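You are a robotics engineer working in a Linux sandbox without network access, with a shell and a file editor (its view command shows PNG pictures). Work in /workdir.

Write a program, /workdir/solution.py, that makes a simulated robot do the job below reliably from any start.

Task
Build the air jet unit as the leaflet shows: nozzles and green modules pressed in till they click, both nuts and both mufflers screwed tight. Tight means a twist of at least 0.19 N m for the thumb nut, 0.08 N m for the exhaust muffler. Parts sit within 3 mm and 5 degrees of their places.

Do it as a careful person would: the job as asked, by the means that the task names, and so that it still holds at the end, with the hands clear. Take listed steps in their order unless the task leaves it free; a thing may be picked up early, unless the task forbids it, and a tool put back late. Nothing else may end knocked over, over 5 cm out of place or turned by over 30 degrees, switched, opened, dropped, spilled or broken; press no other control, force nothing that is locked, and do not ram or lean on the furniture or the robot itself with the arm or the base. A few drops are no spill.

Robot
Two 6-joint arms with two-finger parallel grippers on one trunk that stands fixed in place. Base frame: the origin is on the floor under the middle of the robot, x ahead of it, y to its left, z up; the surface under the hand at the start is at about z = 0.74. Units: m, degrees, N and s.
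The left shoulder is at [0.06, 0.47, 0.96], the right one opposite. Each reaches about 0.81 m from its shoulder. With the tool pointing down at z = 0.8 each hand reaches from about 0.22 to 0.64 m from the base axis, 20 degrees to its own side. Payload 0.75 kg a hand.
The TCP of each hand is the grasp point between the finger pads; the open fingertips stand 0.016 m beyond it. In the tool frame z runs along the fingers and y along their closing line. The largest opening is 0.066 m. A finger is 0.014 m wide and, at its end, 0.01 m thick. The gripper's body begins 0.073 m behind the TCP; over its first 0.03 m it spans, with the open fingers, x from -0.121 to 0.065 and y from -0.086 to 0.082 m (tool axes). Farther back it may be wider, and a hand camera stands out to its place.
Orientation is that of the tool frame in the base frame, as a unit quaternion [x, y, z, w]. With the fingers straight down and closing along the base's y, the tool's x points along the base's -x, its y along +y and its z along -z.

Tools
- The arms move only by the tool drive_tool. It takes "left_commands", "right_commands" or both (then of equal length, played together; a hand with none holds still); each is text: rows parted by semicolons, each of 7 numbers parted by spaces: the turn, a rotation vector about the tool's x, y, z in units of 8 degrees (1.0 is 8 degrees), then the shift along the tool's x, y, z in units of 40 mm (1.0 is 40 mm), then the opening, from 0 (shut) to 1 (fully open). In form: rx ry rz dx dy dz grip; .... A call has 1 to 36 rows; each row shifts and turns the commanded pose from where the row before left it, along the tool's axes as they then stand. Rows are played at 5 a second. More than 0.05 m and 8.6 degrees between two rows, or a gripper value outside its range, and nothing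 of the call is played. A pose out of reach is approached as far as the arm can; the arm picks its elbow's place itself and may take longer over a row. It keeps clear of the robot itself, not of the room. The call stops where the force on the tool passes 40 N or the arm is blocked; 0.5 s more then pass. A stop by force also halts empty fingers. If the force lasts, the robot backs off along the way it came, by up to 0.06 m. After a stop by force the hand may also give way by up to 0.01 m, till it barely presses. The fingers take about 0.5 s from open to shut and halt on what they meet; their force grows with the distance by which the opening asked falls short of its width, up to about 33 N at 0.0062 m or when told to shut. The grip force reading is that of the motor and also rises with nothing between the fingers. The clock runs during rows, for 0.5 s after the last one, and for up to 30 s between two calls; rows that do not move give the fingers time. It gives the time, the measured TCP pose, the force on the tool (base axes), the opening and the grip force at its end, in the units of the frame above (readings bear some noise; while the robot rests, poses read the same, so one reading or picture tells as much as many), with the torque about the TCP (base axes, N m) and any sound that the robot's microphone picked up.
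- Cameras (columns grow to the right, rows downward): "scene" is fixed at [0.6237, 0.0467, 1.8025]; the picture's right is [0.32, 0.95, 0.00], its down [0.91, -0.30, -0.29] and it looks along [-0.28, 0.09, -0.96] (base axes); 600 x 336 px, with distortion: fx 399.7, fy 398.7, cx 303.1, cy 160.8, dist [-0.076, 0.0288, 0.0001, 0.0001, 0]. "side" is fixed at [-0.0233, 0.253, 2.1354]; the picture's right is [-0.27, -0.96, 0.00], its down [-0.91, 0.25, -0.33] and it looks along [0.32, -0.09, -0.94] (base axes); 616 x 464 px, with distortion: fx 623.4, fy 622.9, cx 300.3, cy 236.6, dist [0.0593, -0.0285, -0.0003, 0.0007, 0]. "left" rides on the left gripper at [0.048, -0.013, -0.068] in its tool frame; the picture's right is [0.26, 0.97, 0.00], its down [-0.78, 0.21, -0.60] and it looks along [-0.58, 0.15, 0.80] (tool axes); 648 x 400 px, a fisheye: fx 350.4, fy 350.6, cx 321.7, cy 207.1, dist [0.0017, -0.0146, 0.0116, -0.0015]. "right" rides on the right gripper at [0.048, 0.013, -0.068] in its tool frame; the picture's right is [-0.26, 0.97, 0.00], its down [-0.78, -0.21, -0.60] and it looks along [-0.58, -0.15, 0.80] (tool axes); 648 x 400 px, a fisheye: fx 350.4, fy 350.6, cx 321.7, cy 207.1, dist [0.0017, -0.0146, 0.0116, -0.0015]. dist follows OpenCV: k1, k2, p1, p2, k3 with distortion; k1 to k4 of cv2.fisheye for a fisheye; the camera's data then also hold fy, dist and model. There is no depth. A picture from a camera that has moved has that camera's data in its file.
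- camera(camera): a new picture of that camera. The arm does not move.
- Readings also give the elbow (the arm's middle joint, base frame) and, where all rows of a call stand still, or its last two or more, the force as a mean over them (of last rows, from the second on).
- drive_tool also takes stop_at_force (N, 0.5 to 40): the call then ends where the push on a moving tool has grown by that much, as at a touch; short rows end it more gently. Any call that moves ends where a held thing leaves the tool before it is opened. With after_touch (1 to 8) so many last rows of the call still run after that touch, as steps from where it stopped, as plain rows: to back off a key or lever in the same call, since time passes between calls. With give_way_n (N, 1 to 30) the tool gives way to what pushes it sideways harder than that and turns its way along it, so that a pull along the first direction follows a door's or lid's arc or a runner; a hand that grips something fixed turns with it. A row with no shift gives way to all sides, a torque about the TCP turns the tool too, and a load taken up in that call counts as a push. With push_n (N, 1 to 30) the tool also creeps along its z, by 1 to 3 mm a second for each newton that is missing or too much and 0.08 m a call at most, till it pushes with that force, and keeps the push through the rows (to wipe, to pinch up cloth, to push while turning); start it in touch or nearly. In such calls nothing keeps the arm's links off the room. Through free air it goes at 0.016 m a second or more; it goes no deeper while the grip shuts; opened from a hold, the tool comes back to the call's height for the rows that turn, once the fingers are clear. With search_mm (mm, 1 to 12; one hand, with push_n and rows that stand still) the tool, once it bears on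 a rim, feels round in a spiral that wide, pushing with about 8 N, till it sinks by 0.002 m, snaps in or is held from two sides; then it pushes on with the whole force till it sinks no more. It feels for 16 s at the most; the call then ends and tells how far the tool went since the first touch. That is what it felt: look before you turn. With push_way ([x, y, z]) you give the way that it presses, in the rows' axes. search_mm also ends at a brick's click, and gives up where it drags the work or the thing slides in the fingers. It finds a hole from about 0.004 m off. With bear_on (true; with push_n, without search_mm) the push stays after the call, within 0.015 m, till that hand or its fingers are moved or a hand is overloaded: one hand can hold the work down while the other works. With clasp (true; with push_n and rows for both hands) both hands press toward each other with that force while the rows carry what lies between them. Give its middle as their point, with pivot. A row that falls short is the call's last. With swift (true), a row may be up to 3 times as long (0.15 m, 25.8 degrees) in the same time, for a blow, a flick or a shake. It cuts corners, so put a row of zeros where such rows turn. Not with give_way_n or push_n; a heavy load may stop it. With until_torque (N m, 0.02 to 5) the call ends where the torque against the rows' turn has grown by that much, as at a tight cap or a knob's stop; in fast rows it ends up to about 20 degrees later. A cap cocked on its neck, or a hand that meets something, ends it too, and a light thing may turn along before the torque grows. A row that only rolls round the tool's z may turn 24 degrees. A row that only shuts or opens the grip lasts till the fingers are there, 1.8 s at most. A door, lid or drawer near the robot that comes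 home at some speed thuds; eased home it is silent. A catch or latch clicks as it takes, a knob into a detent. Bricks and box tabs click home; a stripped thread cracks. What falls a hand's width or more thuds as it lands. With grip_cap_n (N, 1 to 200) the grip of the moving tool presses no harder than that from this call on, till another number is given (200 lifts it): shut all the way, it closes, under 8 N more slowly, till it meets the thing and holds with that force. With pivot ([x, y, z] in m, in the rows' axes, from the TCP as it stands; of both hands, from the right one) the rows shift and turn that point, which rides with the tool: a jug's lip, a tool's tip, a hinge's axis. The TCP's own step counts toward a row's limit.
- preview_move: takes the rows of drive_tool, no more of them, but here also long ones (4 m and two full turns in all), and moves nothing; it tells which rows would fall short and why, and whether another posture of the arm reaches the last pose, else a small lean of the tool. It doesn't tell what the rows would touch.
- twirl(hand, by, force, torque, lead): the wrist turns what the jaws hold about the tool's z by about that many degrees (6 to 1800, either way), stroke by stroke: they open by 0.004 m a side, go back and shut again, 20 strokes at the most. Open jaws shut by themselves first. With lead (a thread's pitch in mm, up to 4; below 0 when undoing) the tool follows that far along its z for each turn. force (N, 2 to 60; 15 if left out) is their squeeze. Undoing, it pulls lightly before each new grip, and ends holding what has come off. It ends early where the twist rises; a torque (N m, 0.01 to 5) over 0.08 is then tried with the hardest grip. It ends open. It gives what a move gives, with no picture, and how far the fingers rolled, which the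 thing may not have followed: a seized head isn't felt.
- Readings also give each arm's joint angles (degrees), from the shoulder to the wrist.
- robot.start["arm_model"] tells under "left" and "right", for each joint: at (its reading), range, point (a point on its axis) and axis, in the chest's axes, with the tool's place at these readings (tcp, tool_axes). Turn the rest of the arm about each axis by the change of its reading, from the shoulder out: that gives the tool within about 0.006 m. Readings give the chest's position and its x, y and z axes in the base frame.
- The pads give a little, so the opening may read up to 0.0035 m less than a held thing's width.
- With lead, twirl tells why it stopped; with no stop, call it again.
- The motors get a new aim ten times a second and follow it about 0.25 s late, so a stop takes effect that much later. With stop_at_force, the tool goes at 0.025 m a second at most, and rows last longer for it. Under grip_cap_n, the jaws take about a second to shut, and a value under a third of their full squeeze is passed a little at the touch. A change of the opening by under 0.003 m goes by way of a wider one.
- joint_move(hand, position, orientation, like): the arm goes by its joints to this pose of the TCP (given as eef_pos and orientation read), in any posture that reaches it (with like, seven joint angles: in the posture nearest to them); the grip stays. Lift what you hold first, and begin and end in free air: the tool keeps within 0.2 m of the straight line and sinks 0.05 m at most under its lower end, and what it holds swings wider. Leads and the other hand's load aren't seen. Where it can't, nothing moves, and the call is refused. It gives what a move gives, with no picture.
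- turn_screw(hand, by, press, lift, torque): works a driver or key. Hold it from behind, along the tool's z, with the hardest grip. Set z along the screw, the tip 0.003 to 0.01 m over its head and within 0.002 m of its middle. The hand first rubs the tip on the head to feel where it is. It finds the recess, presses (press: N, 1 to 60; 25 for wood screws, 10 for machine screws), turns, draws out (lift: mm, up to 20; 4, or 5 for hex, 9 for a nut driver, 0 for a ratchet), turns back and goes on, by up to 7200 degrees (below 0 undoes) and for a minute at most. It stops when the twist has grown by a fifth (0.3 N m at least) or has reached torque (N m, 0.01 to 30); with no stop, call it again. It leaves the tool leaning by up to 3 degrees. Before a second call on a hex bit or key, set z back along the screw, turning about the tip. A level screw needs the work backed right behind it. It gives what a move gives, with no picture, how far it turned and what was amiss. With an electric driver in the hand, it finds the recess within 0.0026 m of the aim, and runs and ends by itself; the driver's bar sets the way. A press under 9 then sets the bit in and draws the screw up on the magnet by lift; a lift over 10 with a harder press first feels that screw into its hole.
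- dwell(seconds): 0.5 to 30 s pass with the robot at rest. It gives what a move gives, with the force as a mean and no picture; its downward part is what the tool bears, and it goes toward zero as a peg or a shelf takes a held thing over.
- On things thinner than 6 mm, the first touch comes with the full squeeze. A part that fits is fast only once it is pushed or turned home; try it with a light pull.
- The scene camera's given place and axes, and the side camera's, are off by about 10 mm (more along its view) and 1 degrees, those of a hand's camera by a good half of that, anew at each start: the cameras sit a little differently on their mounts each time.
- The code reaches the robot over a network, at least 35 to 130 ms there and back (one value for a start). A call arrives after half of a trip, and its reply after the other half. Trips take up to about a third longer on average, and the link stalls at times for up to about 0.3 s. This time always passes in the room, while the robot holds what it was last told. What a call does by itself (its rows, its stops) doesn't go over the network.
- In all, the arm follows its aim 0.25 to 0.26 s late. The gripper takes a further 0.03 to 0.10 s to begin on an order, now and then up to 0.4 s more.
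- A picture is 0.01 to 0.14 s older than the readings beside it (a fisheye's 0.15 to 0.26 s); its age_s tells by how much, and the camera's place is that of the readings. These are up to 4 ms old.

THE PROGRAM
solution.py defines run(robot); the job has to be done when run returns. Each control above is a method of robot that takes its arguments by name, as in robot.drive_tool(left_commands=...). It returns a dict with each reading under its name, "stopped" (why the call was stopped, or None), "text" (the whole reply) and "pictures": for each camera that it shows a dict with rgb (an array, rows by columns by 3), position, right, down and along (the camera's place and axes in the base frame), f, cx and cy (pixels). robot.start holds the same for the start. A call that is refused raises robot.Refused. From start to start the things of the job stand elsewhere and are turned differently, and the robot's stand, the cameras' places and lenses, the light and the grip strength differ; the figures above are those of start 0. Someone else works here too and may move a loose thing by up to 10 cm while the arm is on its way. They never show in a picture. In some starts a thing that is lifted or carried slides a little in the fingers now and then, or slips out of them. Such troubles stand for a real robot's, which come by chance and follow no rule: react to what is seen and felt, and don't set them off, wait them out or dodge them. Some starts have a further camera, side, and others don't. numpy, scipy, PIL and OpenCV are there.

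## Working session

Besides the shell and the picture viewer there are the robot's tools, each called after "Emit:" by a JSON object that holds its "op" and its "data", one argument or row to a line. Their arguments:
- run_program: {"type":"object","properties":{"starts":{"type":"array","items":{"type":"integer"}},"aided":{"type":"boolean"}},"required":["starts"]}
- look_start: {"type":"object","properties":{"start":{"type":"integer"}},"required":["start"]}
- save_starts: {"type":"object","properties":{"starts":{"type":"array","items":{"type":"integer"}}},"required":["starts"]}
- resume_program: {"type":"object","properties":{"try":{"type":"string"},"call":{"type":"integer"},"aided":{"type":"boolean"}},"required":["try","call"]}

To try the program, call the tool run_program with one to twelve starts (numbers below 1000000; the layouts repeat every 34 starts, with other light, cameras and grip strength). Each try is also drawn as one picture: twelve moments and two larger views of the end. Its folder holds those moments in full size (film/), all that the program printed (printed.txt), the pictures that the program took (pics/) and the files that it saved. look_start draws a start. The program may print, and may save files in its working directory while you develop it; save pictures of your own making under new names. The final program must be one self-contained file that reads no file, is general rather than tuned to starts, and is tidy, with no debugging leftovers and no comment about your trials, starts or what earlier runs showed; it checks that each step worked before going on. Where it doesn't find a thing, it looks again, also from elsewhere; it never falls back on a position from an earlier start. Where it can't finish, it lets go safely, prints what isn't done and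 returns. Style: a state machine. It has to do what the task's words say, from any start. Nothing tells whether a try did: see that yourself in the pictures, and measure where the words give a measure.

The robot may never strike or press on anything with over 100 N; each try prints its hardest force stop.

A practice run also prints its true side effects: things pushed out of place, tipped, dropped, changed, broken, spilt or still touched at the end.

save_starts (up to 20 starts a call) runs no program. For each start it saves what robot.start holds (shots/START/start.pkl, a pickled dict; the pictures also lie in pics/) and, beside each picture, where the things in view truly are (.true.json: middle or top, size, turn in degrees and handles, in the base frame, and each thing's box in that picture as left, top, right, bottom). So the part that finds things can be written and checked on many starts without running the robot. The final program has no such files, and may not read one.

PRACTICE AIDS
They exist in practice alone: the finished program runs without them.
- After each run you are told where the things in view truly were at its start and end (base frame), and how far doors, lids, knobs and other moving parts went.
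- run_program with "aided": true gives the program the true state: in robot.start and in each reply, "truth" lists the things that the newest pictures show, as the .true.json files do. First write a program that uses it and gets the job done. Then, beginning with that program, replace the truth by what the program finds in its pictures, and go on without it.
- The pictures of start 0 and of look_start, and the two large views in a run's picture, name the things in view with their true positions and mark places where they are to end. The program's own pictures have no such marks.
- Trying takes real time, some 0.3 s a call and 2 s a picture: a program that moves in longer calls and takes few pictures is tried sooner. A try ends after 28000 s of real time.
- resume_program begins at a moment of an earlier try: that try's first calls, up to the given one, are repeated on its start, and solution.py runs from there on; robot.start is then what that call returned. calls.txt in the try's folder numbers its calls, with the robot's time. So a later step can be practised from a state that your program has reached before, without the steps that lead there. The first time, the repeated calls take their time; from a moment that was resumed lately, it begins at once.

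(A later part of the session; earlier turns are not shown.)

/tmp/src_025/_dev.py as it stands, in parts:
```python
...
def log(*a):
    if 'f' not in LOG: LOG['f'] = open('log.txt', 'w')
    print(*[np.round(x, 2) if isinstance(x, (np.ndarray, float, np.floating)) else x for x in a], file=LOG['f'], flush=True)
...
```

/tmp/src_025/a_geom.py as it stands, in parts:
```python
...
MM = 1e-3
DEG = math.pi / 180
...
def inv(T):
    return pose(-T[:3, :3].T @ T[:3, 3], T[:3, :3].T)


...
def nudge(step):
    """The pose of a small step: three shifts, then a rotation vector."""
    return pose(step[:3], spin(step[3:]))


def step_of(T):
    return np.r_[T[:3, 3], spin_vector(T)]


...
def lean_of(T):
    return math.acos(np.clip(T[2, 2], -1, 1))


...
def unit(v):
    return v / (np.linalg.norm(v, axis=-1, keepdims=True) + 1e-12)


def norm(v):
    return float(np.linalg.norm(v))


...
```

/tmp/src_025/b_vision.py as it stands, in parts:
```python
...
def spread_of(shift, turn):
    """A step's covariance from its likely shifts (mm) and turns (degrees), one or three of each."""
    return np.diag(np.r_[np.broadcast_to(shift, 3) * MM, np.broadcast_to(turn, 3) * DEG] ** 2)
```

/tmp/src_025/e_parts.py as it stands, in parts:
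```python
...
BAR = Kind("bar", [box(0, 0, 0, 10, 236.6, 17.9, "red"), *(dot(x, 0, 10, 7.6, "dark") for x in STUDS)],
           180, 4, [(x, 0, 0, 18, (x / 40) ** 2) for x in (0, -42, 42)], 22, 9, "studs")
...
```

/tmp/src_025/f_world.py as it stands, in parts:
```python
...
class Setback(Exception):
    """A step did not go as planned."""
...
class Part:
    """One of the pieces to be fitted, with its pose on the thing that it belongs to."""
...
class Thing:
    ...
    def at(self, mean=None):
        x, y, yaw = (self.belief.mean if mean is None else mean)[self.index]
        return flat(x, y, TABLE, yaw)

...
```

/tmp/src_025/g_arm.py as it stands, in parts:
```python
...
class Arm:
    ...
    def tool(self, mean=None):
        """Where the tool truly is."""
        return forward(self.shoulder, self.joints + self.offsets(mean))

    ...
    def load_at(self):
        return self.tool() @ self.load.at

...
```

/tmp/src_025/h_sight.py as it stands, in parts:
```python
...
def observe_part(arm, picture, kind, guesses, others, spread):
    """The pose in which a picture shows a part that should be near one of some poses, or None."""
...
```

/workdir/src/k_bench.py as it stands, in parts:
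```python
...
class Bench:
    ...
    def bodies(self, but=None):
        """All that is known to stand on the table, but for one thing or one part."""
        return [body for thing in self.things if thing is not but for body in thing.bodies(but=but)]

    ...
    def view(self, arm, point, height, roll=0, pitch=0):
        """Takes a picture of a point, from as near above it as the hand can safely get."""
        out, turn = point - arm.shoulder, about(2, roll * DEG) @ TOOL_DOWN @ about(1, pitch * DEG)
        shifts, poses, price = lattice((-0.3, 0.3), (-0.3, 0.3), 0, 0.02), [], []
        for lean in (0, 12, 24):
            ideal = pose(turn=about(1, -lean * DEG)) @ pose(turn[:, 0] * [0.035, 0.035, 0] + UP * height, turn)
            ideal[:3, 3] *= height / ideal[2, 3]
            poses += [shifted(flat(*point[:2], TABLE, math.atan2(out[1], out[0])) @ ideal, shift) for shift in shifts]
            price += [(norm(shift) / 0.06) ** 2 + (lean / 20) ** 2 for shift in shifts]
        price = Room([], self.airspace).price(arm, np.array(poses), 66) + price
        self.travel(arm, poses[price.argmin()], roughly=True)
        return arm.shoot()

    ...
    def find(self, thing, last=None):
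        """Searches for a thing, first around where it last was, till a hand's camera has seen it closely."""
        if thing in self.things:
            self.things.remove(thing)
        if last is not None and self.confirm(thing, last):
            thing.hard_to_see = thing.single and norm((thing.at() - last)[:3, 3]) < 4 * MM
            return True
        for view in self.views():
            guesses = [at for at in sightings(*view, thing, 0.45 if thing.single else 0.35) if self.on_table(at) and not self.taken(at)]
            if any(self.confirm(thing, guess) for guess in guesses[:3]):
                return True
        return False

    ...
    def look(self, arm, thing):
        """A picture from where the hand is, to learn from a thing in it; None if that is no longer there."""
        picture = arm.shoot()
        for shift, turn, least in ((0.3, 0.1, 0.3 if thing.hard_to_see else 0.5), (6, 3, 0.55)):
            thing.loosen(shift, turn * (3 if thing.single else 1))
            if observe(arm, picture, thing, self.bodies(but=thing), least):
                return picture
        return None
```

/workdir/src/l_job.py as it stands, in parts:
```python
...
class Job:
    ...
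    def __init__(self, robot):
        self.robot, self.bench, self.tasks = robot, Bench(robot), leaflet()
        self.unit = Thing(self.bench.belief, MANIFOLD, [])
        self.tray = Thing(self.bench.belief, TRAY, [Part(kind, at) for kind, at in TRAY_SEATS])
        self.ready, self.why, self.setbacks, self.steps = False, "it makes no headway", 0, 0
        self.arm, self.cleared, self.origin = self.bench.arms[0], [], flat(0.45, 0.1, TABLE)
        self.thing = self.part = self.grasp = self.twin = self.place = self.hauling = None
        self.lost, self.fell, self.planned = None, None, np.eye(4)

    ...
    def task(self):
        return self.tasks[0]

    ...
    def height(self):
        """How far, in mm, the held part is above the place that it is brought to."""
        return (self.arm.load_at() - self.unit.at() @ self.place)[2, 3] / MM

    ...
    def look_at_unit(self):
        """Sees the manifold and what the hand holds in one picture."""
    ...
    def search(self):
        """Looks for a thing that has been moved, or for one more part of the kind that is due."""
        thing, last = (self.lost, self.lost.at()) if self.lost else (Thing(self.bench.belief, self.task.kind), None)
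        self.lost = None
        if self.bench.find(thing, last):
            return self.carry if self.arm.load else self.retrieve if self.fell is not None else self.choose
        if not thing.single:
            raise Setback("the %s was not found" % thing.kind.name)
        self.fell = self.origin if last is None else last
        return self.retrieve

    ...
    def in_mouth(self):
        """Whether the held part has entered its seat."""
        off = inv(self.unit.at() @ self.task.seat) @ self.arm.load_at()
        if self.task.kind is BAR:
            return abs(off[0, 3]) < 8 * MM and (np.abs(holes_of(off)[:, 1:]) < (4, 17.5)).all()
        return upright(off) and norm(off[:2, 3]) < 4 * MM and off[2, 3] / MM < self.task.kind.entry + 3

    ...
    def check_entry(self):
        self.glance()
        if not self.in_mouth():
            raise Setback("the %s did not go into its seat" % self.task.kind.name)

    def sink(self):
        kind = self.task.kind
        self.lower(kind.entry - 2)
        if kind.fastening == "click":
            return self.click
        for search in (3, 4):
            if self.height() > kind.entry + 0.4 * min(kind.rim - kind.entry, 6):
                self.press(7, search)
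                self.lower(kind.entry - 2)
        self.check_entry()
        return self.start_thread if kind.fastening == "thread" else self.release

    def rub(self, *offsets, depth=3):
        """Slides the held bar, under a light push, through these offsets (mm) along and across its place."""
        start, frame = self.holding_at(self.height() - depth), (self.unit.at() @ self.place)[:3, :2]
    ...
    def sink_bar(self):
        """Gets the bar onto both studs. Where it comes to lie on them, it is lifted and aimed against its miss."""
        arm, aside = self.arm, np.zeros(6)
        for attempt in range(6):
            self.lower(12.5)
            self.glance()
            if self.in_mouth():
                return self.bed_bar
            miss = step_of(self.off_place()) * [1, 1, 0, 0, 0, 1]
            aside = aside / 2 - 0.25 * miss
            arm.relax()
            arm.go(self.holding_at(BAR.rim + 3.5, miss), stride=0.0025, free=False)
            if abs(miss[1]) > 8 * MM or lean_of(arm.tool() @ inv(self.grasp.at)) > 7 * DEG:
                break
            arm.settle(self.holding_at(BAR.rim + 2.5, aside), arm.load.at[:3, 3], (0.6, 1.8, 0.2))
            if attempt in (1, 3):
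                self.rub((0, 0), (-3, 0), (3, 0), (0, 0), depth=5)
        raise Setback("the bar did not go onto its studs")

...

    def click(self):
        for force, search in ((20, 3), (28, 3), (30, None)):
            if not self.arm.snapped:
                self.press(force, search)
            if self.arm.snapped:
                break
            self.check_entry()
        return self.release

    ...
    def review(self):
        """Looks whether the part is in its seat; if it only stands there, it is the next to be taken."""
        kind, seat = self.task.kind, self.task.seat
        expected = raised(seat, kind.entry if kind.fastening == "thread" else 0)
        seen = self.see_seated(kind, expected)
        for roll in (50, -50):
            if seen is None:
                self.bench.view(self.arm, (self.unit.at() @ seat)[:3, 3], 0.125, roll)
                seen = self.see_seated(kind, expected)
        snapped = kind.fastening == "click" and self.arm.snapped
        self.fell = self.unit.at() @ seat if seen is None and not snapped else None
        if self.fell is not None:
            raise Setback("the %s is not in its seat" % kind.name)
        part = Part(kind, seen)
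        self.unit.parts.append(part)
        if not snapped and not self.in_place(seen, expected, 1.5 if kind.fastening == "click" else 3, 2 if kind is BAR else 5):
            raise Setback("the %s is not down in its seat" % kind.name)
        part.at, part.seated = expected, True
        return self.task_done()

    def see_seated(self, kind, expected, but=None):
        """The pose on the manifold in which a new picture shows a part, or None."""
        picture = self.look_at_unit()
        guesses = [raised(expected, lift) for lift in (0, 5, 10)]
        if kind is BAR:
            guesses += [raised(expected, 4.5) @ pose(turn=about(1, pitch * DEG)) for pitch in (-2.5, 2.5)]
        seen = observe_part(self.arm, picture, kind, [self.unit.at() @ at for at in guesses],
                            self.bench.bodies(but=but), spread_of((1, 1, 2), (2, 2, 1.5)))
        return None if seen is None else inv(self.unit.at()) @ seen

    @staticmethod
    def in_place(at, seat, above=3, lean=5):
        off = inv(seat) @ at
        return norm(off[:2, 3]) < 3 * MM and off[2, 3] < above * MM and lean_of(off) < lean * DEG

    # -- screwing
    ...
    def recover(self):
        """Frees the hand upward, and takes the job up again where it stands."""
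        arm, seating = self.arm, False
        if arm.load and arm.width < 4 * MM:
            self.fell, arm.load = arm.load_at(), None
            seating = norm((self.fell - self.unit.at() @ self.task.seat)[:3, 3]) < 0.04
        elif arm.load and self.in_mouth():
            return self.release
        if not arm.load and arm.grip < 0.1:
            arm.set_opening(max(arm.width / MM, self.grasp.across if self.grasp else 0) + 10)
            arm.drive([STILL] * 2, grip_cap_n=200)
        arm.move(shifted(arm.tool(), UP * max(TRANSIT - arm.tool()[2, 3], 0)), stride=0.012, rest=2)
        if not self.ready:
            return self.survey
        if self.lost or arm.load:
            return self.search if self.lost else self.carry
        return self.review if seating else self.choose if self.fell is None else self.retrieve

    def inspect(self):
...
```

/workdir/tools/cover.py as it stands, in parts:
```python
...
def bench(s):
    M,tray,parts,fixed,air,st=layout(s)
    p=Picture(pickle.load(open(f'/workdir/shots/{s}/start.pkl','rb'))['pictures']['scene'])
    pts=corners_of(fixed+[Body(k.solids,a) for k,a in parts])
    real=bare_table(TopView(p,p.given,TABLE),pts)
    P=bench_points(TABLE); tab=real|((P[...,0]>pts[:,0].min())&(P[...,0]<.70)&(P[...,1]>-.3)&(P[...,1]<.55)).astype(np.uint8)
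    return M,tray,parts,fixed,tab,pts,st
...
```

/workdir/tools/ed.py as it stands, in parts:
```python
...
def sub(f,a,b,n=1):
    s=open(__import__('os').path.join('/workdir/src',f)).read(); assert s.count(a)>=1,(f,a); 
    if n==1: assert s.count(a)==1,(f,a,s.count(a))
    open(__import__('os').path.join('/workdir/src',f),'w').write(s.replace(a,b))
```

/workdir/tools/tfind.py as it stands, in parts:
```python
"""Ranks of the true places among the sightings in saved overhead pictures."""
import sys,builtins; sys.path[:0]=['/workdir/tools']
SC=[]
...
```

```bash
cd /workdir; sed -n 280,345p src/l_job.py; cat src/g_arm.py src/h_sight.py
```

```text
    def lift(self):
        arm, start = self.arm, self.arm.tool()
        arm.move(raised(start, 4), raised(start, 8), raised(start, 12), raised(start, 16), raised(start, 45), rest=2)
        observe_load(arm, arm.shoot(), self.bench.bodies())
        return self.carry

    def carry(self):
        arm, grasp = self.arm, self.grasp
        slid = step_of(grasp.at @ arm.load.at)
        if norm(slid[:3]) > 3 * MM or norm(slid[3:]) > 5 * DEG:
            log("   slid", slid / np.repeat([MM, DEG], 3))  # DEV
            grasp = self.grasp = grasp._replace(at=inv(arm.load.at))
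        aside = self.task.action == "clear"
        price, place, final = self.route(self.task, tilt_of(grasp.at) > 49 * DEG, later=aside).drop(arm, grasp, aside)
        log("   drop", price, place[:3, 3] / MM, final)  # DEV
        if price == np.inf:
            raise Setback("there is no place for the " + arm.load.kind.name)
        self.place, self.planned = inv(self.unit.at()) @ place, place @ grasp.at
        return self.align if final else self.set_down

    # -- putting it down

    def lower(self, floor):
        """Lowers the held part in short stages, till it bears on something or is down at that height."""
        arm, aim = self.arm, self.height()
        while self.height() > floor + 1:
            aim = min(aim - 1.5, max(aim - 4.5, floor - 1))
            arm.go(raised(arm.tool(), aim - self.height()), stride=0.0025, free=False)
            log("   lower", aim, self.height(), arm.force)  # DEV
            if self.height() - aim > (1.5 if arm.force[2] > 5 else 7):
                break

    def let_go(self):
        arm = self.arm
        arm.open_to(self.grasp.across + DROP_PLAY + 2)
        arm.move(raised(arm.tool(), 40), stride=0.012, rest=2)

    def set_down(self):
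        arm, kind = self.arm, self.task.kind
        self.bench.travel(arm, self.holding_at(20))
        if upright(self.place) and self.place[2, 3] > 0.01:
            self.look_at_unit()
        else:
            observe_load(arm, arm.shoot(), self.bench.bodies())
        arm.move(self.holding_at(5), stride=0.005, stop_at_force=18)
        arm.settle(self.holding_at(4), arm.load.at[:3, 3], within=(2, 1.5, 3), tries=4)
        self.lower(-2)
        place, held = self.unit.at() @ self.place, arm.load_at()
        if self.height() > 3.5:
            self.bench.avoided.append(Body([rod(0, 0, 0, 30, 50, None)], flat(*place[:2, 3], TABLE)))
            raise Setback("something is in the way of the " + kind.name)
        self.let_go()
        self.thing = self.bench.adopt(kind, flat(*held[:2, 3], place[2, 3], yaw_of(held @ inv(place))) @ pose(turn=place[:3, :3]))
        self.part = self.thing.parts[-1]
        if self.thing.single and self.bench.look(arm, self.thing) is None:
            raise self.mislaid("the %s did not stay where it was put")
        return self.choose

    def align(self):
        arm, rim = self.arm, self.task.kind.rim
        self.bench.travel(arm, self.holding_at(rim + 12))
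        self.look_at_unit()
        arm.move(self.holding_at(rim + 3), stride=0.005)
        within = (0.6 if self.task.kind.fastening in ("pins", "studs") else 0.9, 1.8, 0.2 if self.task.kind is BAR else 1.0)
        for _ in range(3):
            arm.settle(self.holding_at(rim + 2.5), arm.load.at[:3, 3], within)
from f_world import *


# ---------------------------------------------------------------- an arm

JOINT_ERROR = np.array([2.0, 1.5, 1.5, 2.5, 3.0, 3.0]) * DEG
WANDER = np.full(6, 0.12 * DEG)
STILL = np.zeros(6)


def lag(joints, way):
    """How far each joint's command must lead it, against weight and friction, to move it that way."""
    out = (about(1, joints[1]) @ (UPPER_ARM + about(1, joints[2])[:, 0] * FOREARM))[0] - 0.45
    sag = np.array([0.0, -1.03 - 2.74 * out, -0.5, 0.0, -0.05, 0.0])
    friction = np.array([0.27, 0.70 + 1.32 * out, 0.47, 0.19, 0.15, 0.3])
    return (sag + friction * way) * DEG


class Arm:
    """One arm, driven by true poses: it allows for the joints' errors and for their friction."""

    def __init__(self, robot, belief, name):
        self.robot, self.belief, self.name, self.side = robot, belief, name, SIDES[name]
        start = robot.start
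        self.shoulder = np.array(start["chest position"]) + np.array([0.06, 0.47 * self.side, 0]) @ start["chest axes"]
        self.errors, self.wander = belief.add(JOINT_ERROR), belief.add(WANDER)
        self.joints, self.load, self.grip = None, None, 1.0
        self.bias, self.stopped, self.snapped, self.failed_at = np.zeros(6), None, False, []
        self.note(start)
        self.aim = self.read
        self.mount = nominal_mount(self.side)
        self.given_mount = inv(self.read) @ Picture(start["pictures"][name]).given

    def note(self, reply):
        """Takes in the readings of a reply."""
        self.reply = reply
        self.read = pose(reply[self.name + "_eef_pos"], Rotation.from_quat(reply[self.name + "_orientation"]).as_matrix())
        self.width = reply[self.name + "_width"]
        self.twist = -float(np.array(reply[self.name + "_wrist_torque"]) @ self.read[:3, 2])
        self.force = np.array(reply[self.name + "_contact_force"])
        self.snapped |= any("heard" in line and ("snap" in line or "click" in line) for line in reply["text"].splitlines())
        joints = inverse(self.shoulder, self.read)
        if self.joints is not None:
            self.belief.fade(self.wander, WANDER, math.exp(-0.05 - norm(joints - self.joints) / (15 * DEG)))
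        self.joints = joints
        return reply

    def offsets(self, mean=None):
        mean = self.belief.mean if mean is None else mean
        return mean[self.errors] + mean[self.wander]

    def tool(self, mean=None):
        """Where the tool truly is."""
        return forward(self.shoulder, self.joints + self.offsets(mean))

    def camera(self, mean=None):
        return self.tool(mean) @ self.mount

    def shoot(self):
        picture = Picture(self.robot.camera(camera=self.name)["pictures"][self.name])
        self.joints = inverse(self.shoulder, picture.given @ inv(self.given_mount))
        shot(self, picture)  # DEV
        return picture

    def drive(self, steps, **options):
        """Plays steps of the commanded pose at the present opening; False if they were cut short."""
        for k in range(0, len(steps), 36):
            rows = ";".join(row(step, self.grip) for step in steps[k:k + 36])
            reply = self.note(self.robot.drive_tool(**{self.name + "_commands": rows}, **options))
            for step in steps[k:k + 36]:
                self.aim = self.aim @ nudge(step)
            log("      J", self.robot.n, self.name[0], len(steps), self.joints / DEG, (inverse(self.shoulder, self.aim) - self.joints) / DEG, self.width / MM)  # DEV
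            self.stopped = reply["stopped"]
            cut = bool(self.stopped) or "out of reach" in reply["text"]
            if cut or "push_n" in options:
                log("   STOP", self.name, self.force, extra(reply))  # DEV
                self.relax()
            if self.load and self.width < 4 * MM:
                raise Setback("the %s has left the fingers" % self.load.kind.name)
            if cut:
                return False
        return True

    def command(self, joints, way):
        """The pose to command so that the joints, moving that way, come to these angles."""
        return forward(self.shoulder, joints + lag(joints, way) + self.bias)

    def relax(self):
        """Commands the pose that the arm is in; after a stop or a push the commanded pose is not known."""
        self.aim = self.command(self.joints, 0)
        self.restate()

    def restate(self):
        """Commands the aim outright: over many rows the commanded pose strays from their sum."""
        try:
            self.note(self.robot.joint_move(hand=self.name, like=self.reply[self.name + "_joint angles"],
                                            position=self.aim[:3, 3].tolist(),
                                            orientation=Rotation.from_matrix(self.aim[:3, :3]).as_quat().tolist()))
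            log("      J", self.robot.n, self.name[0], 0, self.joints / DEG, (inverse(self.shoulder, self.aim) - self.joints) / DEG, self.width / MM)  # DEV
        except self.robot.Refused as why:
            log("   restate refused", why)  # DEV
            self.drive([STILL] * 2)

    def play(self, course, ways, rest=0, free=True, **options):
        """Drives the joints along a course of angles, each led by what it needs to move its way."""
        aim, steps = self.aim, []
        for joints, way in zip(course, ways):
            end = self.command(joints, way)
            step = step_of(inv(aim) @ end)
            if norm(step[:3]) > 0.049 or norm(step[3:]) > 8.5 * DEG:
                steps.append(step / 2)
                step = step_of(inv(aim @ nudge(step / 2)) @ end)
            aim = end
            steps.append(step)
        if not self.drive(steps + [STILL] * rest, **options):
            return False
        if len(steps) > 10 and free:
            self.restate()
        if free:
            short = (course[-1] - self.joints) * (np.abs(ways[-1]) == 1)
            self.bias = np.clip(self.bias + 0.45 * short, -1.5 * DEG, 1.5 * DEG)
        return True

    def go(self, *targets, stride=0.035, **options):
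        """Moves the tool in straight lines through true poses."""
        offsets, start, course = self.offsets(), self.tool(), [self.joints]
        for target in targets:
            turn = np.abs(inverse(self.shoulder, target) - inverse(self.shoulder, start))
            count = max(1, math.ceil(norm((target - start)[:3, 3]) / stride),
                        math.ceil(max(norm(spin_vector(inv(start) @ target)), abs(turn[5]) - abs(turn[0])) / (7.5 * DEG)))
            poses = [glide(self.shoulder, start, target, (k + 1) / count) for k in range(count)]
            course += [inverse(self.shoulder, within_reach(self.shoulder, T)) - offsets for T in poses]
            start = target
        ways, way = [], np.zeros(6)
        for move in np.diff(course, axis=0):
            way = np.where(np.abs(move) > 0.05 * DEG, np.sign(move), way)
            ways.append(way)
        return self.play(course, ways[:1] + ways, **options)

    def move(self, *targets, **options):
        """Goes through free air."""
        if not self.go(*targets, **options):
            raise Hindered("the %s hand was stopped on its way" % self.name)

    def miss(self, target, point=(0, 0, 0)):
        """How far a point of the tool, and the tool's attitude, are from a target, in the base frame."""
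        tool = self.tool()
        return np.r_[apply(target, point) - apply(tool, point), spin_vector(target @ inv(tool))]

    def settle(self, target, point=(0, 0, 0), within=(0.8, 1.5, 0.7), tries=5):
        """Creeps to a true pose till it misses by less than so many mm sideways, mm upward and degrees of roll.

        The stiff big joints go first; the last millimetres are left to the wrist.
        """
        target = within_reach(self.shoulder, target)
        for k in range(tries + 1):
            miss = self.miss(target, point)
            short = inverse(self.shoulder, target) - self.offsets() - self.joints
            wrist_miss = wrist_of(target) - wrist_of(self.tool())
            coarse = norm(wrist_miss[:2]) > 3 * MM or abs(miss[2]) > within[1] * MM
            if not coarse and norm(miss[:2]) < within[0] * MM and abs(miss[5]) < within[2] * DEG:
                log("   settled", k, miss[:3] / MM, miss[3:] / DEG)  # DEV
                return True
            if k == tries:
                log("   unsettled", miss[:3] / MM, miss[3:] / DEG)  # DEV
                return False
            if coarse:
                way = np.where(np.abs(short) > 0.08 * DEG, np.sign(short), 0)
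            else:
                tool, joints = self.tool(), self.joints + self.offsets()
                turned = [forward(self.shoulder, joints + np.eye(6)[j] * 1e-5) for j in (3, 4, 5)]
                slope = np.array([[*(apply(T, point) - apply(tool, point))[:2], spin_vector(T @ inv(tool))[2]] for T in turned])
                short = np.r_[0, 0, 0, np.linalg.solve(slope.T * 1e5, miss[[0, 1, 5]])]
                way = np.r_[0, 0.6, 0, np.where(np.abs(short[3:]) > 0.05 * DEG, np.sign(short[3:]), 0)]
            if not self.play([self.joints + short], [way], rest=1):
                return False

    def set_opening(self, width):
        """The opening, in mm, that the next rows ask for."""
        self.grip = float(np.clip(width * MM / FULL_OPENING, 0, 1))

    def open_to(self, width):
        self.load = None
        self.set_opening(width)
        self.drive([STILL] * 2)

    def shut_on(self, width, **options):
        """Shuts the fingers; True if they hold something of that width."""
        self.set_opening(0)
        self.drive([STILL], **options)
        log("   shut", self.width / MM, self.reply[self.name + "_finger_force"], self.force)  # DEV
        return width - 4.5 < self.width / MM < width + 2.5

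    def load_at(self):
        return self.tool() @ self.load.at

    def shades(self):
        """The bodies on this hand that hide others from its camera."""
        fingers = Body(finger_shades(self.width), self.tool())
        return [fingers, Body(self.load.kind.solids, self.load_at())] if self.load else [fingers]
from g_arm import *


# ------------------------------------------------------------------ seeing

Load = namedtuple("Load", "kind at taken_at")
IN_HAND = spread_of((1.5, 0.4, 1.5), (1, 2, 1))
SLIDES = [np.r_[x * MM, 0, z * MM, 0, turn * DEG, 0] for x, z, turn in
          ((0, 0, 0), (0, 4, 0), (4, 0, 0), (-4, 0, 0), (0, -4, 0), (0, 8, 0), (0, 0, 4), (0, 0, -4), (0, 0, 10), (0, 0, -10))]


def good(fit, least=0.55):
    return fit.score >= least and fit.count >= 15 and np.trace(fit.spread[:2, :2]) < (3 * MM) ** 2


def merit(fit):
    return fit.score ** 2 * math.sqrt(fit.count)


def fit_thing(arm, picture, thing, others):
    """Lays a thing on a hand camera's picture: the fit, and what the filter needs to learn from it."""
    camera, at = arm.camera(), thing.at()
    pivot = pose(at[:3, 3] + UP * 0.02)

    def measure(mean):
        return step_of(inv(pivot) @ camera @ inv(arm.camera(mean)) @ thing.at(mean) @ inv(at) @ pivot)

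    spread, gain = arm.belief.forecast(measure, [*arm.errors, *arm.wander, *thing.index], spread_of(0.2, 0.15))
    fit = match(picture, camera, thing.bodies(), [*arm.shades(), *others], pivot, spread)
    log("   obs", thing.kind.name, fit.score, fit.count, fit.step[:3] / MM, fit.step[3:] / DEG)  # DEV
    return spread, gain, fit


def observe(arm, picture, thing, others=(), least=0.55):
    """Learns from a picture of a thing; False if it doesn't show the thing there."""
    spread, gain, fit = fit_thing(arm, picture, thing, others)
    if good(fit, least):
        arm.belief.learn(spread, gain, fit)
    return good(fit, least)


def best_of(tries, kind):
    """The likeliest pose among pairs of fit and pose, or None. The first is favoured, and is enough if it fits well."""
    first = next(tries)
    rivals = [] if good(first[0], 0.93 if kind is BAR else 0.7) else list(tries)
    fit, at = max([first, *rivals], key=lambda pair: merit(pair[0]) * (1 if pair is first else 0.85))
    return at if good(fit, 0.5) else None


def observe_part(arm, picture, kind, guesses, others, spread):
    """The pose in which a picture shows a part that should be near one of some poses, or None."""
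    def attempt(at):
        pivot = at if upright(at) else pose(at[:3, 3])
        fit = match(picture, arm.camera(), [Body(kind.solids, at)], [*arm.shades(), *others], pivot, spread)
        log("   part", kind.name, fit.score, fit.count, fit.step[:3] / MM, fit.step[3:] / DEG)  # DEV
        return fit, pivot @ nudge(fit.step) @ inv(pivot) @ at

    return best_of(map(attempt, guesses), kind)


def observe_load(arm, picture, others):
    """Corrects the held part's place in the fingers, also where it has slid."""
    (kind, _, taken_at), tool = arm.load, arm.tool()

    def attempt(slide):
        start = nudge(slide) @ taken_at
        fit = match(picture, tool @ arm.mount, [Body(kind.solids, tool @ start)],
                    [Body(finger_shades(arm.width), tool), *others], tool, IN_HAND)
        log("   load", kind.name, fit.score, fit.count, fit.step[:3] / MM, fit.step[3:] / DEG, "slid" if slide.any() else "")  # DEV
        return fit, nudge(fit.step) @ start

    at = best_of(map(attempt, SLIDES), kind)
    if at is not None:
        slid = step_of(at @ inv(taken_at))
        arm.load = Load(kind, at, at if norm(slid[:3]) > 3 * MM or norm(slid[3:]) > 4 * DEG else taken_at)
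```

```bash
cd /workdir; cat src/e_parts.py src/f_world.py src/_dev.py; cat tools/lg.sh; cat build.py; cat src/head.txt
```

```text
from d_hand import *


# -------------------------------------------------------------- the parts

PITCHES, STUDS, ROWS = (-63, -21, 21, 63), (-105, 105), (-69, -23, 23, 69)

# A part's frame lies in the middle of its foot; lengths are in millimetres, angles in degrees.
#   turns: after this turn it looks the same (0 if it is round)
#   tips:  how high on it the fingertips reach
#   holds: where it can be gripped: x, y, the tool's turn, the width there, a price
#   rim:   how far above its seat it first meets the manifold
#   entry: how far above its seat it comes to rest when it is lowered into the mouth
#   twist: the torque that counts as tight (N m)
Kind = namedtuple("Kind", "name solids turns tips holds rim entry fastening twist", defaults=[None] * 6)

NOZZLE = Kind("nozzle", [rod(0, 0, 0, 10, 8, "orange"), rod(0, 0, 10, 26, 14, "orange"),
                         rod(0, 0, 26, 39, 14, "orange", top=6.2), dot(0, 0, 39, 3, "dark")],
              0, 14, [(0, 0, 0, 14, 0)], 9, 5.8, "click")
VALVE = Kind("valve", [box(0, 11.8, 0, 23.1, 23.8, 36, "blue"), box(0, -18, 0, 31.8, 23.1, 23.6, "dark"),
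                       dot(0, -18.2, 33.4, 6.1, "red")],
             360, 8, [(0, 8, 90, 24, 0), (0, 8, -90, 24, 0), (0, 0, 0, 60, 1.5), (0, 0, 180, 60, 1.5)], 6, 0, "pins")
BAR = Kind("bar", [box(0, 0, 0, 10, 236.6, 17.9, "red"), *(dot(x, 0, 10, 7.6, "dark") for x in STUDS)],
           180, 4, [(x, 0, 0, 18, (x / 40) ** 2) for x in (0, -42, 42)], 22, 9, "studs")
NUT = Kind("nut", [rod(0, 0, 0, 6, 14, "brass"), rod(0, 0, 6, 16, 25.3, "brass"), *(dot(0, 0, z, 7, "dark") for z in (-0.05, 16))],
           0, 5, [(0, 0, 0, 26, 0)], 12, 5.8, "thread", 0.19)
MODULE = Kind("module", [box(0, 0, 0, 8, 12, 20, "dark"), box(0, 0, 8, 35.3, 19.1, 27.2, "green"),
                         dot(0, 0, 36, 3.6, "brass")],
              180, 17, [(0, 0, 90, 20, 0), (0, 0, 0, 28, 0)], 7.3, 6, "click")
MUFFLER = Kind("muffler", [rod(0, 0, 0, 7, 9.6, "dark"), rod(0, 0, 7, 11.6, 17.8, "dark"),
                           rod(0, 0, 11.6, 35, 17, "white"), rod(0, 0, 35, 37, 17, "white", top=14)],
               0, 17, [(0, 0, 0, 17, 0)], 7, 3, "thread", 0.08)

MANIFOLD = Kind("manifold", [
    box(0, 0, 0, 22, 270, 150, "grey", traced=False), box(0, -53, 22, 30.2, 164, 34, "dark"),
    *(rod(x, 62, 22, 31, 14.6, "brass") for x in PITCHES), *(rod(x, 62, 31, 32.9, 13.8, "dark") for x in PITCHES),
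    *(rod(x, -45, 22, 29.2, 17.6, "brass") for x in (-116, 116)), *(dot(x, -45, 29.2, 10.4, "dark") for x in (-116, 116)),
    *(dot(x, 18, 22.1, 8.8, "dark") for x in PITCHES), *(dot(x, 18, 22.2, 6.1, "grey") for x in PITCHES),
    *(rod(x, 18, 22, 67, 6, None, traced=False) for x in STUDS)], 360)
TRAY = Kind("tray", [
    box(-5, 0, 0, 13.9, 150, 180, "grey", traced=False), *(dot(50, y, 13.9, 10.6, "dark") for y in (-46, 46)),
    *(dot(0, y, 13.9, 9.2, "dark") for y in ROWS), *(box(-55, y, 13.9, 13.95, 21.4, 13.4, "dark") for y in ROWS)], 360)


def spot(x, y, z, yaw=0):
    return flat(x * MM, y * MM, z * MM, yaw * DEG)


# Where the parts stand in the tray, and where they are to end on the manifold, in the leaflet's order.
TRAY_SEATS = [*((NOZZLE, spot(0, y, 4)) for y in ROWS), *((MODULE, spot(-55, y, 6, 90)) for y in ROWS),
              *((MUFFLER, spot(50, y, 7)) for y in (-46, 46))]
UNIT_SEATS = [*((NOZZLE, spot(x, 62, 24)) for x in PITCHES), *((VALVE, spot(x, 6, 22)) for x in PITCHES),
              (BAR, spot(0, 18, 45.3)), *((NUT, spot(x, 18, 55.1)) for x in STUDS),
              *((MODULE, spot(x, -53, 22.9)) for x in PITCHES), *((MUFFLER, spot(x, -45, 22.3)) for x in (-116, 116))]
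# Flat corners of the manifold where a small part can stand while it changes hands.
UNIT_LEDGES = [spot(x, y, 22) for x in (-118, -100, 100, 118) for y in (56, -15)]
from e_parts import *


# ------------------------------------------------------ what is known of the bench

class Setback(Exception):
    """A step did not go as planned."""


class Hindered(Setback):
    """A hand could not do its work in the pose that was planned for it."""


class Belief:
    """A Kalman filter over the arms' joint errors and the places of the things."""

    def __init__(self):
        self.mean, self.spread = np.zeros(0), np.zeros((0, 0))

    def add(self, sigma):
        index = np.arange(len(sigma)) + len(self.mean)
        self.mean, self.spread = np.pad(self.mean, (0, len(sigma))), np.pad(self.spread, (0, len(sigma)))
        self.loosen(index, sigma)
        return index

    def loosen(self, index, sigma):
        self.spread[index, index] += np.square(sigma)

    def doubt(self, index, sigma, keep=0.0):
        """Forgets all but a share of the certainty about some states."""
        self.spread[index] *= keep
        self.spread[:, index] *= keep
        self.loosen(index, np.multiply(sigma, math.sqrt(1 - keep ** 2)))

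    def fade(self, index, sigma, keep):
        self.mean[index] *= keep
        self.doubt(index, sigma, keep)

    def forecast(self, measure, index, noise):
        """For a step that is a function of the states at index: its covariance, and the filter's gain."""
        slope = np.zeros((6, len(self.mean)))
        for k in index:
            changed = self.mean.copy()
            changed[k] += 1e-5
            slope[:, k] = measure(changed) * 1e5
        spread = slope @ self.spread @ slope.T + noise
        return spread, self.spread @ slope.T @ np.linalg.inv(spread)

    def learn(self, spread, gain, fit):
        self.mean = self.mean + gain @ fit.step
        self.spread = self.spread - gain @ (spread - fit.spread) @ gain.T
        self.spread = (self.spread + self.spread.T) / 2


class Part:
    """One of the pieces to be fitted, with its pose on the thing that it belongs to."""

    def __init__(self, kind, at=np.eye(4)):
        self.kind, self.at, self.seated = kind, at, False


class Thing:
    """What rests on the table in one piece: the manifold or the tray with their parts, or a single part."""

    def __init__(self, belief, kind, parts=None):
        self.belief, self.kind, self.index = belief, kind, belief.add(np.zeros(3))
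        self.single, self.hard_to_see = parts is None, False
        self.solids, self.parts = ([], [Part(kind)]) if self.single else (kind.solids, parts)

    def put(self, at, shift, turn):
        """Takes it to be at that pose, give or take so many mm and degrees."""
        self.belief.mean[self.index] = at[0, 3], at[1, 3], yaw_of(at)
        self.belief.doubt(self.index, [shift * MM, shift * MM, turn * DEG])

    def loosen(self, shift, turn):
        self.belief.loosen(self.index, [shift * MM, shift * MM, turn * DEG])

    def at(self, mean=None):
        x, y, yaw = (self.belief.mean if mean is None else mean)[self.index]
        return flat(x, y, TABLE, yaw)

    def bodies(self, at=None, but=None):
        at = self.at() if at is None else at
        return [Body(self.solids, at)] + [Body(part.kind.solids, at @ part.at) for part in self.parts if part is not but]


def corners_of(bodies):
    return np.vstack([apply(at, solid.corners) for solids, at in bodies for solid in solids])
import pickle, time, os
import numpy as np, cv2
DATA = []
np.set_printoptions(suppress=True, linewidth=200)
LOG = {}
def log(*a):
    if 'f' not in LOG: LOG['f'] = open('log.txt', 'w')
    print(*[np.round(x, 2) if isinstance(x, (np.ndarray, float, np.floating)) else x for x in a], file=LOG['f'], flush=True)
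def say(*a):
    log(*a); print(*[np.round(x, 2) if isinstance(x, (np.ndarray, float, np.floating)) else x for x in a], flush=True)
def extra(reply):
    return ' | '.join(l for l in reply['text'].split('\n') if l and not l.startswith(('left_', 'right_', 'chest', 't:', 'left joints', 'right joints', 'truth')))
COUNT = [0]
def overlay(picture, tag, scale=1.0):
    im = np.clip(picture.rgb[..., ::-1] * 255, 0, 255).astype(np.uint8)
    if scale != 1: im = cv2.resize(im, None, fx=scale, fy=scale, interpolation=cv2.INTER_CUBIC)
    im = np.ascontiguousarray(im)
    for pixels, good in picture.marks:
        for u, k in zip(pixels, good):
            cv2.circle(im, tuple(int(v) for v in ((u + .5) * scale - .5) * 16), 12, (0, 255, 0) if k else (255, 0, 255), -1, cv2.LINE_AA, 4)
    if tag: cv2.imwrite('o%03d_%s.jpg' % (getattr(picture, 'number', 0), tag), im, [1, 85])
    return im
class Spy:
    """Counts calls and keeps what is needed to look at the pictures offline."""
    def __init__(s, robot): s.r, s.start, s.n, s.t, s.truth = robot, robot.start, 0, 0, None
    def __getattr__(s, name):
        f = getattr(s.r, name)
        def call(**k):
            r = f(**k); s.n += 1; s.t = r.get('t', s.t); s.truth = r.get('truth', s.truth)
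            if 'heard' in r['text']: log('      [%d]' % s.n, [l for l in r['text'].split('\n') if 'heard' in l])
            return r
        return call
SHOTS = []
def shot(arm, picture):
    if SHOTS: overlay(SHOTS.pop(), 'p')
    COUNT[0] += 1; picture.number = COUNT[0]; SHOTS.append(picture)
    log('   pic', picture.number, 'call', arm.robot.n if hasattr(arm.robot, 'n') else 0, arm.name)
def dump(job):
    b = job.bench
    pickle.dump(dict(overview=b.overview.__dict__, error=b.overview_error, known=b.known, things=[(t.kind.name, t.at()) for t in b.things]), open('bench.pkl', 'wb'))
#!/bin/bash
# lg.sh run from to [width]: log between two call numbers, without joint lines
awk -v a=$2 -v b=$3 '/^ +J /{n=$2; next} /^STATE/{n=$4} n>=a && n<=b' /workdir/runs/$1/log.txt | sed 's/the commanded pose is now the measured one//; s/ tool went since the first touch//' | cut -c1-${4:-150}
"""Concatenates src/ into solution.py; without --final the lines marked DEV stay in."""
import sys,glob,re
final='--final' in sys.argv
out=[]
head=open('/workdir/src/head.txt').read()
for f in sorted(glob.glob('/workdir/src/[a-z]_*.py')):
    lines=[l for l in open(f).read().split('\n') if not re.match(r'from [a-z]?_\w+ import \*',l)]
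    if final: lines=[l for l in lines if not l.endswith('# DEV')]
    out.append('\n'.join(lines).strip('\n'))
text=head+('' if final else open('/workdir/src/_dev.py').read()+'\n')+'\n\n\n'.join(out)+'\n'
extra=[a for a in sys.argv[1:] if a.endswith('.py')]
for e in extra: text+='\n\n'+open(e).read()
open('/workdir/solution.py','w').write(text)
compile(text,'solution.py','exec');print(len(text.split('\n')),'lines')
"""Builds the air jet unit: nozzles, valves, clamp bar, thumb nuts, driver modules, mufflers.

The parts are found by their colours and placed by laying their known shapes on the hand cameras' pictures.
The same fits tell the arms' joint errors. A part that the seating hand can't reach is passed on by way of the table.
"""
```

```bash
cd /workdir; cat tools/ed.py; cat > /tmp/e1.py <<'EOF'
import sys; sys.path.insert(0,'/workdir/tools')
from ed import sub
# A
sub('k_bench.py','''((0.3, 0.1, 0.3 if thing.hard_to_see else 0.5), (6, 3, 0.55)):''','''((0.3, 0.1, 0.3 if thing.hard_to_see else 0.5), (6, 3, 0.55 if thing.single else 0.35)):''')
sub('k_bench.py','''thing.hard_to_see = thing.single and norm(''','''thing.hard_to_see = norm(''')
# D
sub('k_bench.py','for lean in (0, 12, 24):','for lean in (0, 12, 24, -15, -30):')
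# F
sub('g_arm.py','''            if norm(step[:3]) > 0.049 or norm(step[3:]) > 8.5 * DEG:
                steps.append(step / 2)
                step = step_of(inv(aim @ nudge(step / 2)) @ end)
            aim = end
            steps.append(step)
''','''            for left in range(1 + int(max(norm(step[:3]) / 0.049, norm(step[3:]) / (8.5 * DEG))), 0, -1):
                steps.append(step_of(inv(aim) @ end) / left)
                aim = aim @ nudge(steps[-1])
''')
sub('g_arm.py','''        except self.robot.Refused as why:
            log("   restate refused", why)  # DEV
''','''        except self.robot.Refused:
            log("   restate refused")  # DEV
''')
# B/C
sub('l_job.py','self.lost, self.fell, self.planned = None, None, np.eye(4)','self.lost, self.fell, self.seating, self.planned = None, None, False, np.eye(4)')
sub('l_job.py','''            return self.carry if self.arm.load else self.retrieve if self.fell is not None else self.choose
''','''            return self.resume()
''')
sub('l_job.py','''    def sink(self):
        kind = self.task.kind
''','''    def sink(self):
        kind, self.seating = self.task.kind, True
''')
sub('l_job.py','''        arm, aside = self.arm, np.zeros(6)
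        for attempt in range(6):''','''        arm, aside, self.seating = self.arm, np.zeros(6), True
        for attempt in range(6):''')
sub('l_job.py','''    def click(self):
        for force''','''    def click(self):
        """Presses till the click is heard. A part that the full force finds all the way down has clicked before."""
        for force''')
sub('l_job.py','''            self.check_entry()
        return self.release

    def start_thread''','''            self.check_entry()
        self.arm.snapped |= self.height() < 1.2
        return self.release

    def start_thread''')
sub('l_job.py','''        seen = self.see_seated(kind, expected)
        for roll in (50, -50):
            if seen is None:
                self.bench.view(self.arm, (self.unit.at() @ seat)[:3, 3], 0.125, roll)
                seen = self.see_seated(kind, expected)
        snapped = kind.fastening == "click" and self.arm.snapped
        self.fell = self.unit.at() @ seat if seen is None and not snapped else None
        if self.fell is not None:
            raise Setback("the %s is not in its seat" % kind.name)
        part = Part(kind, seen)
        self.unit.parts.append(part)
        if not snapped and not self.in_place(seen, expected, 1.5 if kind.fastening == "click" else 3, 2 if kind is BAR else 5):
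            raise Setback("the %s is not down in its seat" % kind.name)
''','''        seen, self.seating = self.see_seated(kind, expected), False
        if kind.fastening == "click":
            down = self.arm.snapped
        else:
            down = seen is not None and self.in_place(seen, expected, 2 if kind is BAR else 5)
        self.fell = self.unit.at() @ seat if seen is None and not down else None
        if self.fell is not None:
            raise Setback("the %s is not in its seat" % kind.name)
        part = Part(kind, seen)
        self.unit.parts.append(part)
        if not down:
            raise Setback("the %s is not down in its seat" % kind.name)
''')
sub('l_job.py','''        """The pose on the manifold in which a new picture shows a part, or None."""
        picture = self.look_at_unit()
        guesses''','''        """The pose on the manifold in which a new picture shows a part, if need be from other sides, or None."""
        arm, point = self.arm, (self.unit.at() @ expected)[:3, 3]
        guesses''')
sub('l_job.py','''        seen = observe_part(self.arm, picture, kind, [self.unit.at() @ at for at in guesses],
                            self.bench.bodies(but=but), spread_of((1, 1, 2), (2, 2, 1.5)))
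        return None if seen is None else inv(self.unit.at()) @ seen

    @staticmethod
    def in_place(at, seat, above=3, lean=5):
        off = inv(seat) @ at
        return norm(off[:2, 3]) < 3 * MM and off[2, 3] < above * MM and lean_of(off) < lean * DEG
''','''        for roll in (0, 50, -50):
            if roll or norm((arm.tool()[:3, 3] - point)[:2]) > 0.06:
                self.bench.view(arm, point, 0.125, roll)
            seen = observe_part(arm, self.look_at_unit(), kind, [self.unit.at() @ at for at in guesses],
                                self.bench.bodies(but=but), spread_of((1, 1, 2), (2, 2, 1.5)))
            if seen is not None:
                return inv(self.unit.at()) @ seen
        return None

    @staticmethod
    def in_place(at, seat, lean=5):
        off = inv(seat) @ at
        return norm(off[:2, 3]) < 3 * MM and off[2, 3] < 3 * MM and lean_of(off) < lean * DEG
''')
sub('l_job.py','''        arm, seating = self.arm, False
        if arm.load and arm.width < 4 * MM:
            self.fell, arm.load = arm.load_at(), None
            seating = norm((self.fell - self.unit.at() @ self.task.seat)[:3, 3]) < 0.04
        elif arm.load and self.in_mouth():
            return self.release
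''','''        arm = self.arm
        if arm.load and arm.width < 4 * MM:
            self.fell, arm.load = arm.load_at(), None
            self.seating = norm((self.fell - self.unit.at() @ self.task.seat)[:3, 3]) < 0.04
        elif arm.load and self.seating:
            self.seating = self.in_mouth()
            if self.seating:
                return self.release
''')
sub('l_job.py','''        if not self.ready:
            return self.survey
        if self.lost or arm.load:
            return self.search if self.lost else self.carry
        return self.review if seating else self.choose if self.fell is None else self.retrieve
''','''        return self.resume()

    def resume(self):
        """The state that deals with what is open."""
        open_matters = ((not self.ready, self.survey), (self.lost, self.search), (self.arm.load, self.carry),
                        (self.seating, self.review), (self.fell is not None, self.retrieve), (True, self.choose))
        return next(state for pending, state in open_matters if pending)
''')
EOF
python3 /tmp/e1.py; for r in 025_start86 025_start95; do echo $r; grep -E "^   (stroke|strokes) |     turn " runs/$r/log.txt | awk '{ if ($1=="turn") printf "%s:%s ", int($3), $6; else print "\n  => " $0}' | tail -40 | cut -c1-420; done
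```

```text
import re
def sub(f,a,b,n=1):
    s=open(__import__('os').path.join('/workdir/src',f)).read(); assert s.count(a)>=1,(f,a); 
    if n==1: assert s.count(a)==1,(f,a,s.count(a))
    open(__import__('os').path.join('/workdir/src',f),'w').write(s.replace(a,b))
025_start86

  =>    strokes left 0.0 135 465

  =>    strokes left 0.0 135 465

  =>    strokes left 0.0 135 465

  =>    strokes left 0.0 135 465
10:0.08 311:-0.01 315:0.3 319:0.29 323:0.3 327:0.33 
  =>    stroke 327.17 0.33 turns 0.91 height 0.31
10:0.35 14:0.35 18:0.36 22:0.37 
  =>    stroke 22 0.37 turns 0.97 height 0.25

  =>    strokes left 0.0 155 485
10:0.3 14:0.22 18:0.1 22:0.14 26:0.23 30:0.36 
  =>    stroke 30 0.36 turns 0.08 height 0

  =>    strokes left 0.0 160 490
10:0.06 330:0.06 
  =>    stroke 330 0.06 turns 0.92 height 2.08
10:0.11 330:0.05 
  =>    stroke 330 0.11 turns 1.83 height 1.17
10:0.05 323:-0.05 327:0.16 
  =>    stroke 327.86 0.16 turns 2.74 height 0.26
10:0.2 14:0.19 18:0.22 22:0.22 26:0.18 30:0.2 34:0.16 38:0.23 42:0.22 46:0.16 50:0.18 54:0.22 58:0.21 62:0.19 66:0.24 70:0.19 74:0.22 78:0.21 82:0.23 86:0.2 90:0.16 94:0.1 98:0.19 102:0.15 106:0.2 110:0.19 115:-0.03 119:0.03 123:0.01 127:0.06 131:0.06 135:0.04 139:0.07 143:0.07 147:0.1 330:0.07 
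  =>    stroke 330.0 0.24 turns 3.66 height 0

  =>    strokes left 0.0 160 490

  =>    strokes left 0.0 155 485
10:0.2 14:0.18 18:0.24 22:0.24 26:0.22 30:0.23 34:0.19 38:0.23 42:0.26 
  =>    stroke 42 0.26 turns 0.12 height 0

  =>    strokes left 0.0 130 460
10:0.08 330:0.0 
  =>    stroke 330 0.08 turns 0.92 height 2.08
10:0.05 330:0.01 
  =>    stroke 330 0.05 turns 1.83 height 1.17
10:0.09 258:0.01 262:0.15 266:0.21 270:0.21 274:0.23 278:0.21 282:0.22 286:0.25 290:0.22 294:0.25 298:0.16 302:0.17 306:0.26 
  =>    stroke 306.66 0.26 turns 2.69 height 0.31
025_start95
10:0.01 35:-0.02 60:-0.02 85:0.03 110:0.04 125:0.16 
  =>    stroke 125 0.16 turns 3.13 height 2.68
10:0.13 35:0.02 60:0.01 85:0.05 110:0.05 125:0.12 
  =>    stroke 125 0.13 turns 3.47 height 2.33
10:0.01 35:0.04 60:0.02 85:0.07 110:0.21 114:0.17 118:0.24 122:0.28 
  =>    stroke 122 0.28 turns 3.81 height 1.99
10:0.11 35:0.02 60:-0.03 85:-0.04 110:0.02 125:0.12 
  =>    stroke 125 0.12 turns 4.16 height 1.64
10:0.0 35:0.06 60:0.07 85:-0.02 110:0.07 125:0.17 
  =>    stroke 125 0.17 turns 4.51 height 1.29

  =>    strokes left 0.0 65 390
10:0.11 325:0.03 
  =>    stroke 325 0.11 turns 0.9 height 4.9
10:0.09 325:0.07 
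  =>    stroke 325 0.09 turns 1.81 height 3.99
10:0.09 325:0.08 
  =>    stroke 325 0.09 turns 2.71 height 3.09
10:0.1 325:0.08 
  =>    stroke 325 0.1 turns 3.61 height 2.19
10:0.09 325:0.03 
  =>    stroke 325 0.09 turns 4.51 height 1.29
10:0.11 325:0.05 
  =>    stroke 325 0.11 turns 5.42 height 0.38
10:0.05 196:0.04 200:0.34 204:0.26 208:0.22 212:0.2 216:0.12 220:0.12 224:0.21 228:0.27 232:0.29 236:0.24 240:0.21 244:0.18 248:0.13 252:0.1 256:0.24 260:0.36 
  =>    stroke 260.67 0.36 turns 6.14 height 0

  =>    strokes left 36.0 150 275
10:0.05 35:0.05 60:-0.04 85:0.02 110:0.01 125:0.14 
  =>    stroke 125 0.14 turns 0.35 height 0.95
10:0.04 35:0.15 39:0.17 43:0.14 47:0.09 51:0.08 55:0.07 59:0.05 63:0.12 67:0.13 71:0.08 96:0.15 100:0.11 104:0.2 108:0.18 112:0.31 116:0.14 120:0.29 124:0.31 
  =>    stroke 124 0.31 turns 0.69 height 0.6
10:0.19 14:0.08 18:0.09 22:0.07 26:0.16 30:0.11 34:0.17 38:0.13 42:0.15 46:0.22 50:0.11 54:0.2 58:0.18 62:0.22 66:0.15 70:0.18 74:0.1 78:0.17 82:0.13 86:0.22 90:0.22 94:0.23 98:0.23 102:0.22 106:0.25 110:0.35 114:0.25 118:0.31 122:0.26 
  =>    stroke 122 0.35 turns 1.03 height 0.26

  =>    strokes left 0.0 65 390
10:0.12 140:0.04 144:0.26 148:0.24 152:0.23 156:0.15 160:0.13 164:0.18 168:0.28 172:0.35 176:0.33 180:0.24 184:0.21 188:0.17 192:0.14 196:0.26 200:0.32 204:0.3 208:0.24 212:0.23 216:0.19 220:0.1 224:0.17 228:0.3 232:0.36 236:0.27 240:0.22 244:0.21 248:0.16 252:0.12 256:0.24 260:0.33 264:0.31 268:0.25 272:0.23 276:0.2 280:0.12 284:0.21 288:0.29 292:0.36 296:0.22 300:0.29 304:0.15 308:0.06 312:0.12 316:0.23 320:0.35 32
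  =>    stroke 324.87 0.36 turns 0.9 height 0
10:0.11 142:0.08 146:0.27 150:0.27 154:0.22 158:0.14 162:0.12 166:0.2 170:0.27 174:0.29 178:0.2 182:0.2 186:0.11 190:0.15 194:0.07 198:0.24 202:0.35 206:0.27 210:0.23 214:0.16 218:0.11 222:0.07 226:0.18 230:0.31 234:0.27 238:0.22 242:0.18 246:0.2 250:0.09 254:0.09 258:0.29 262:0.37 
  =>    stroke 262.07 0.37 turns 1.63 height 0
```

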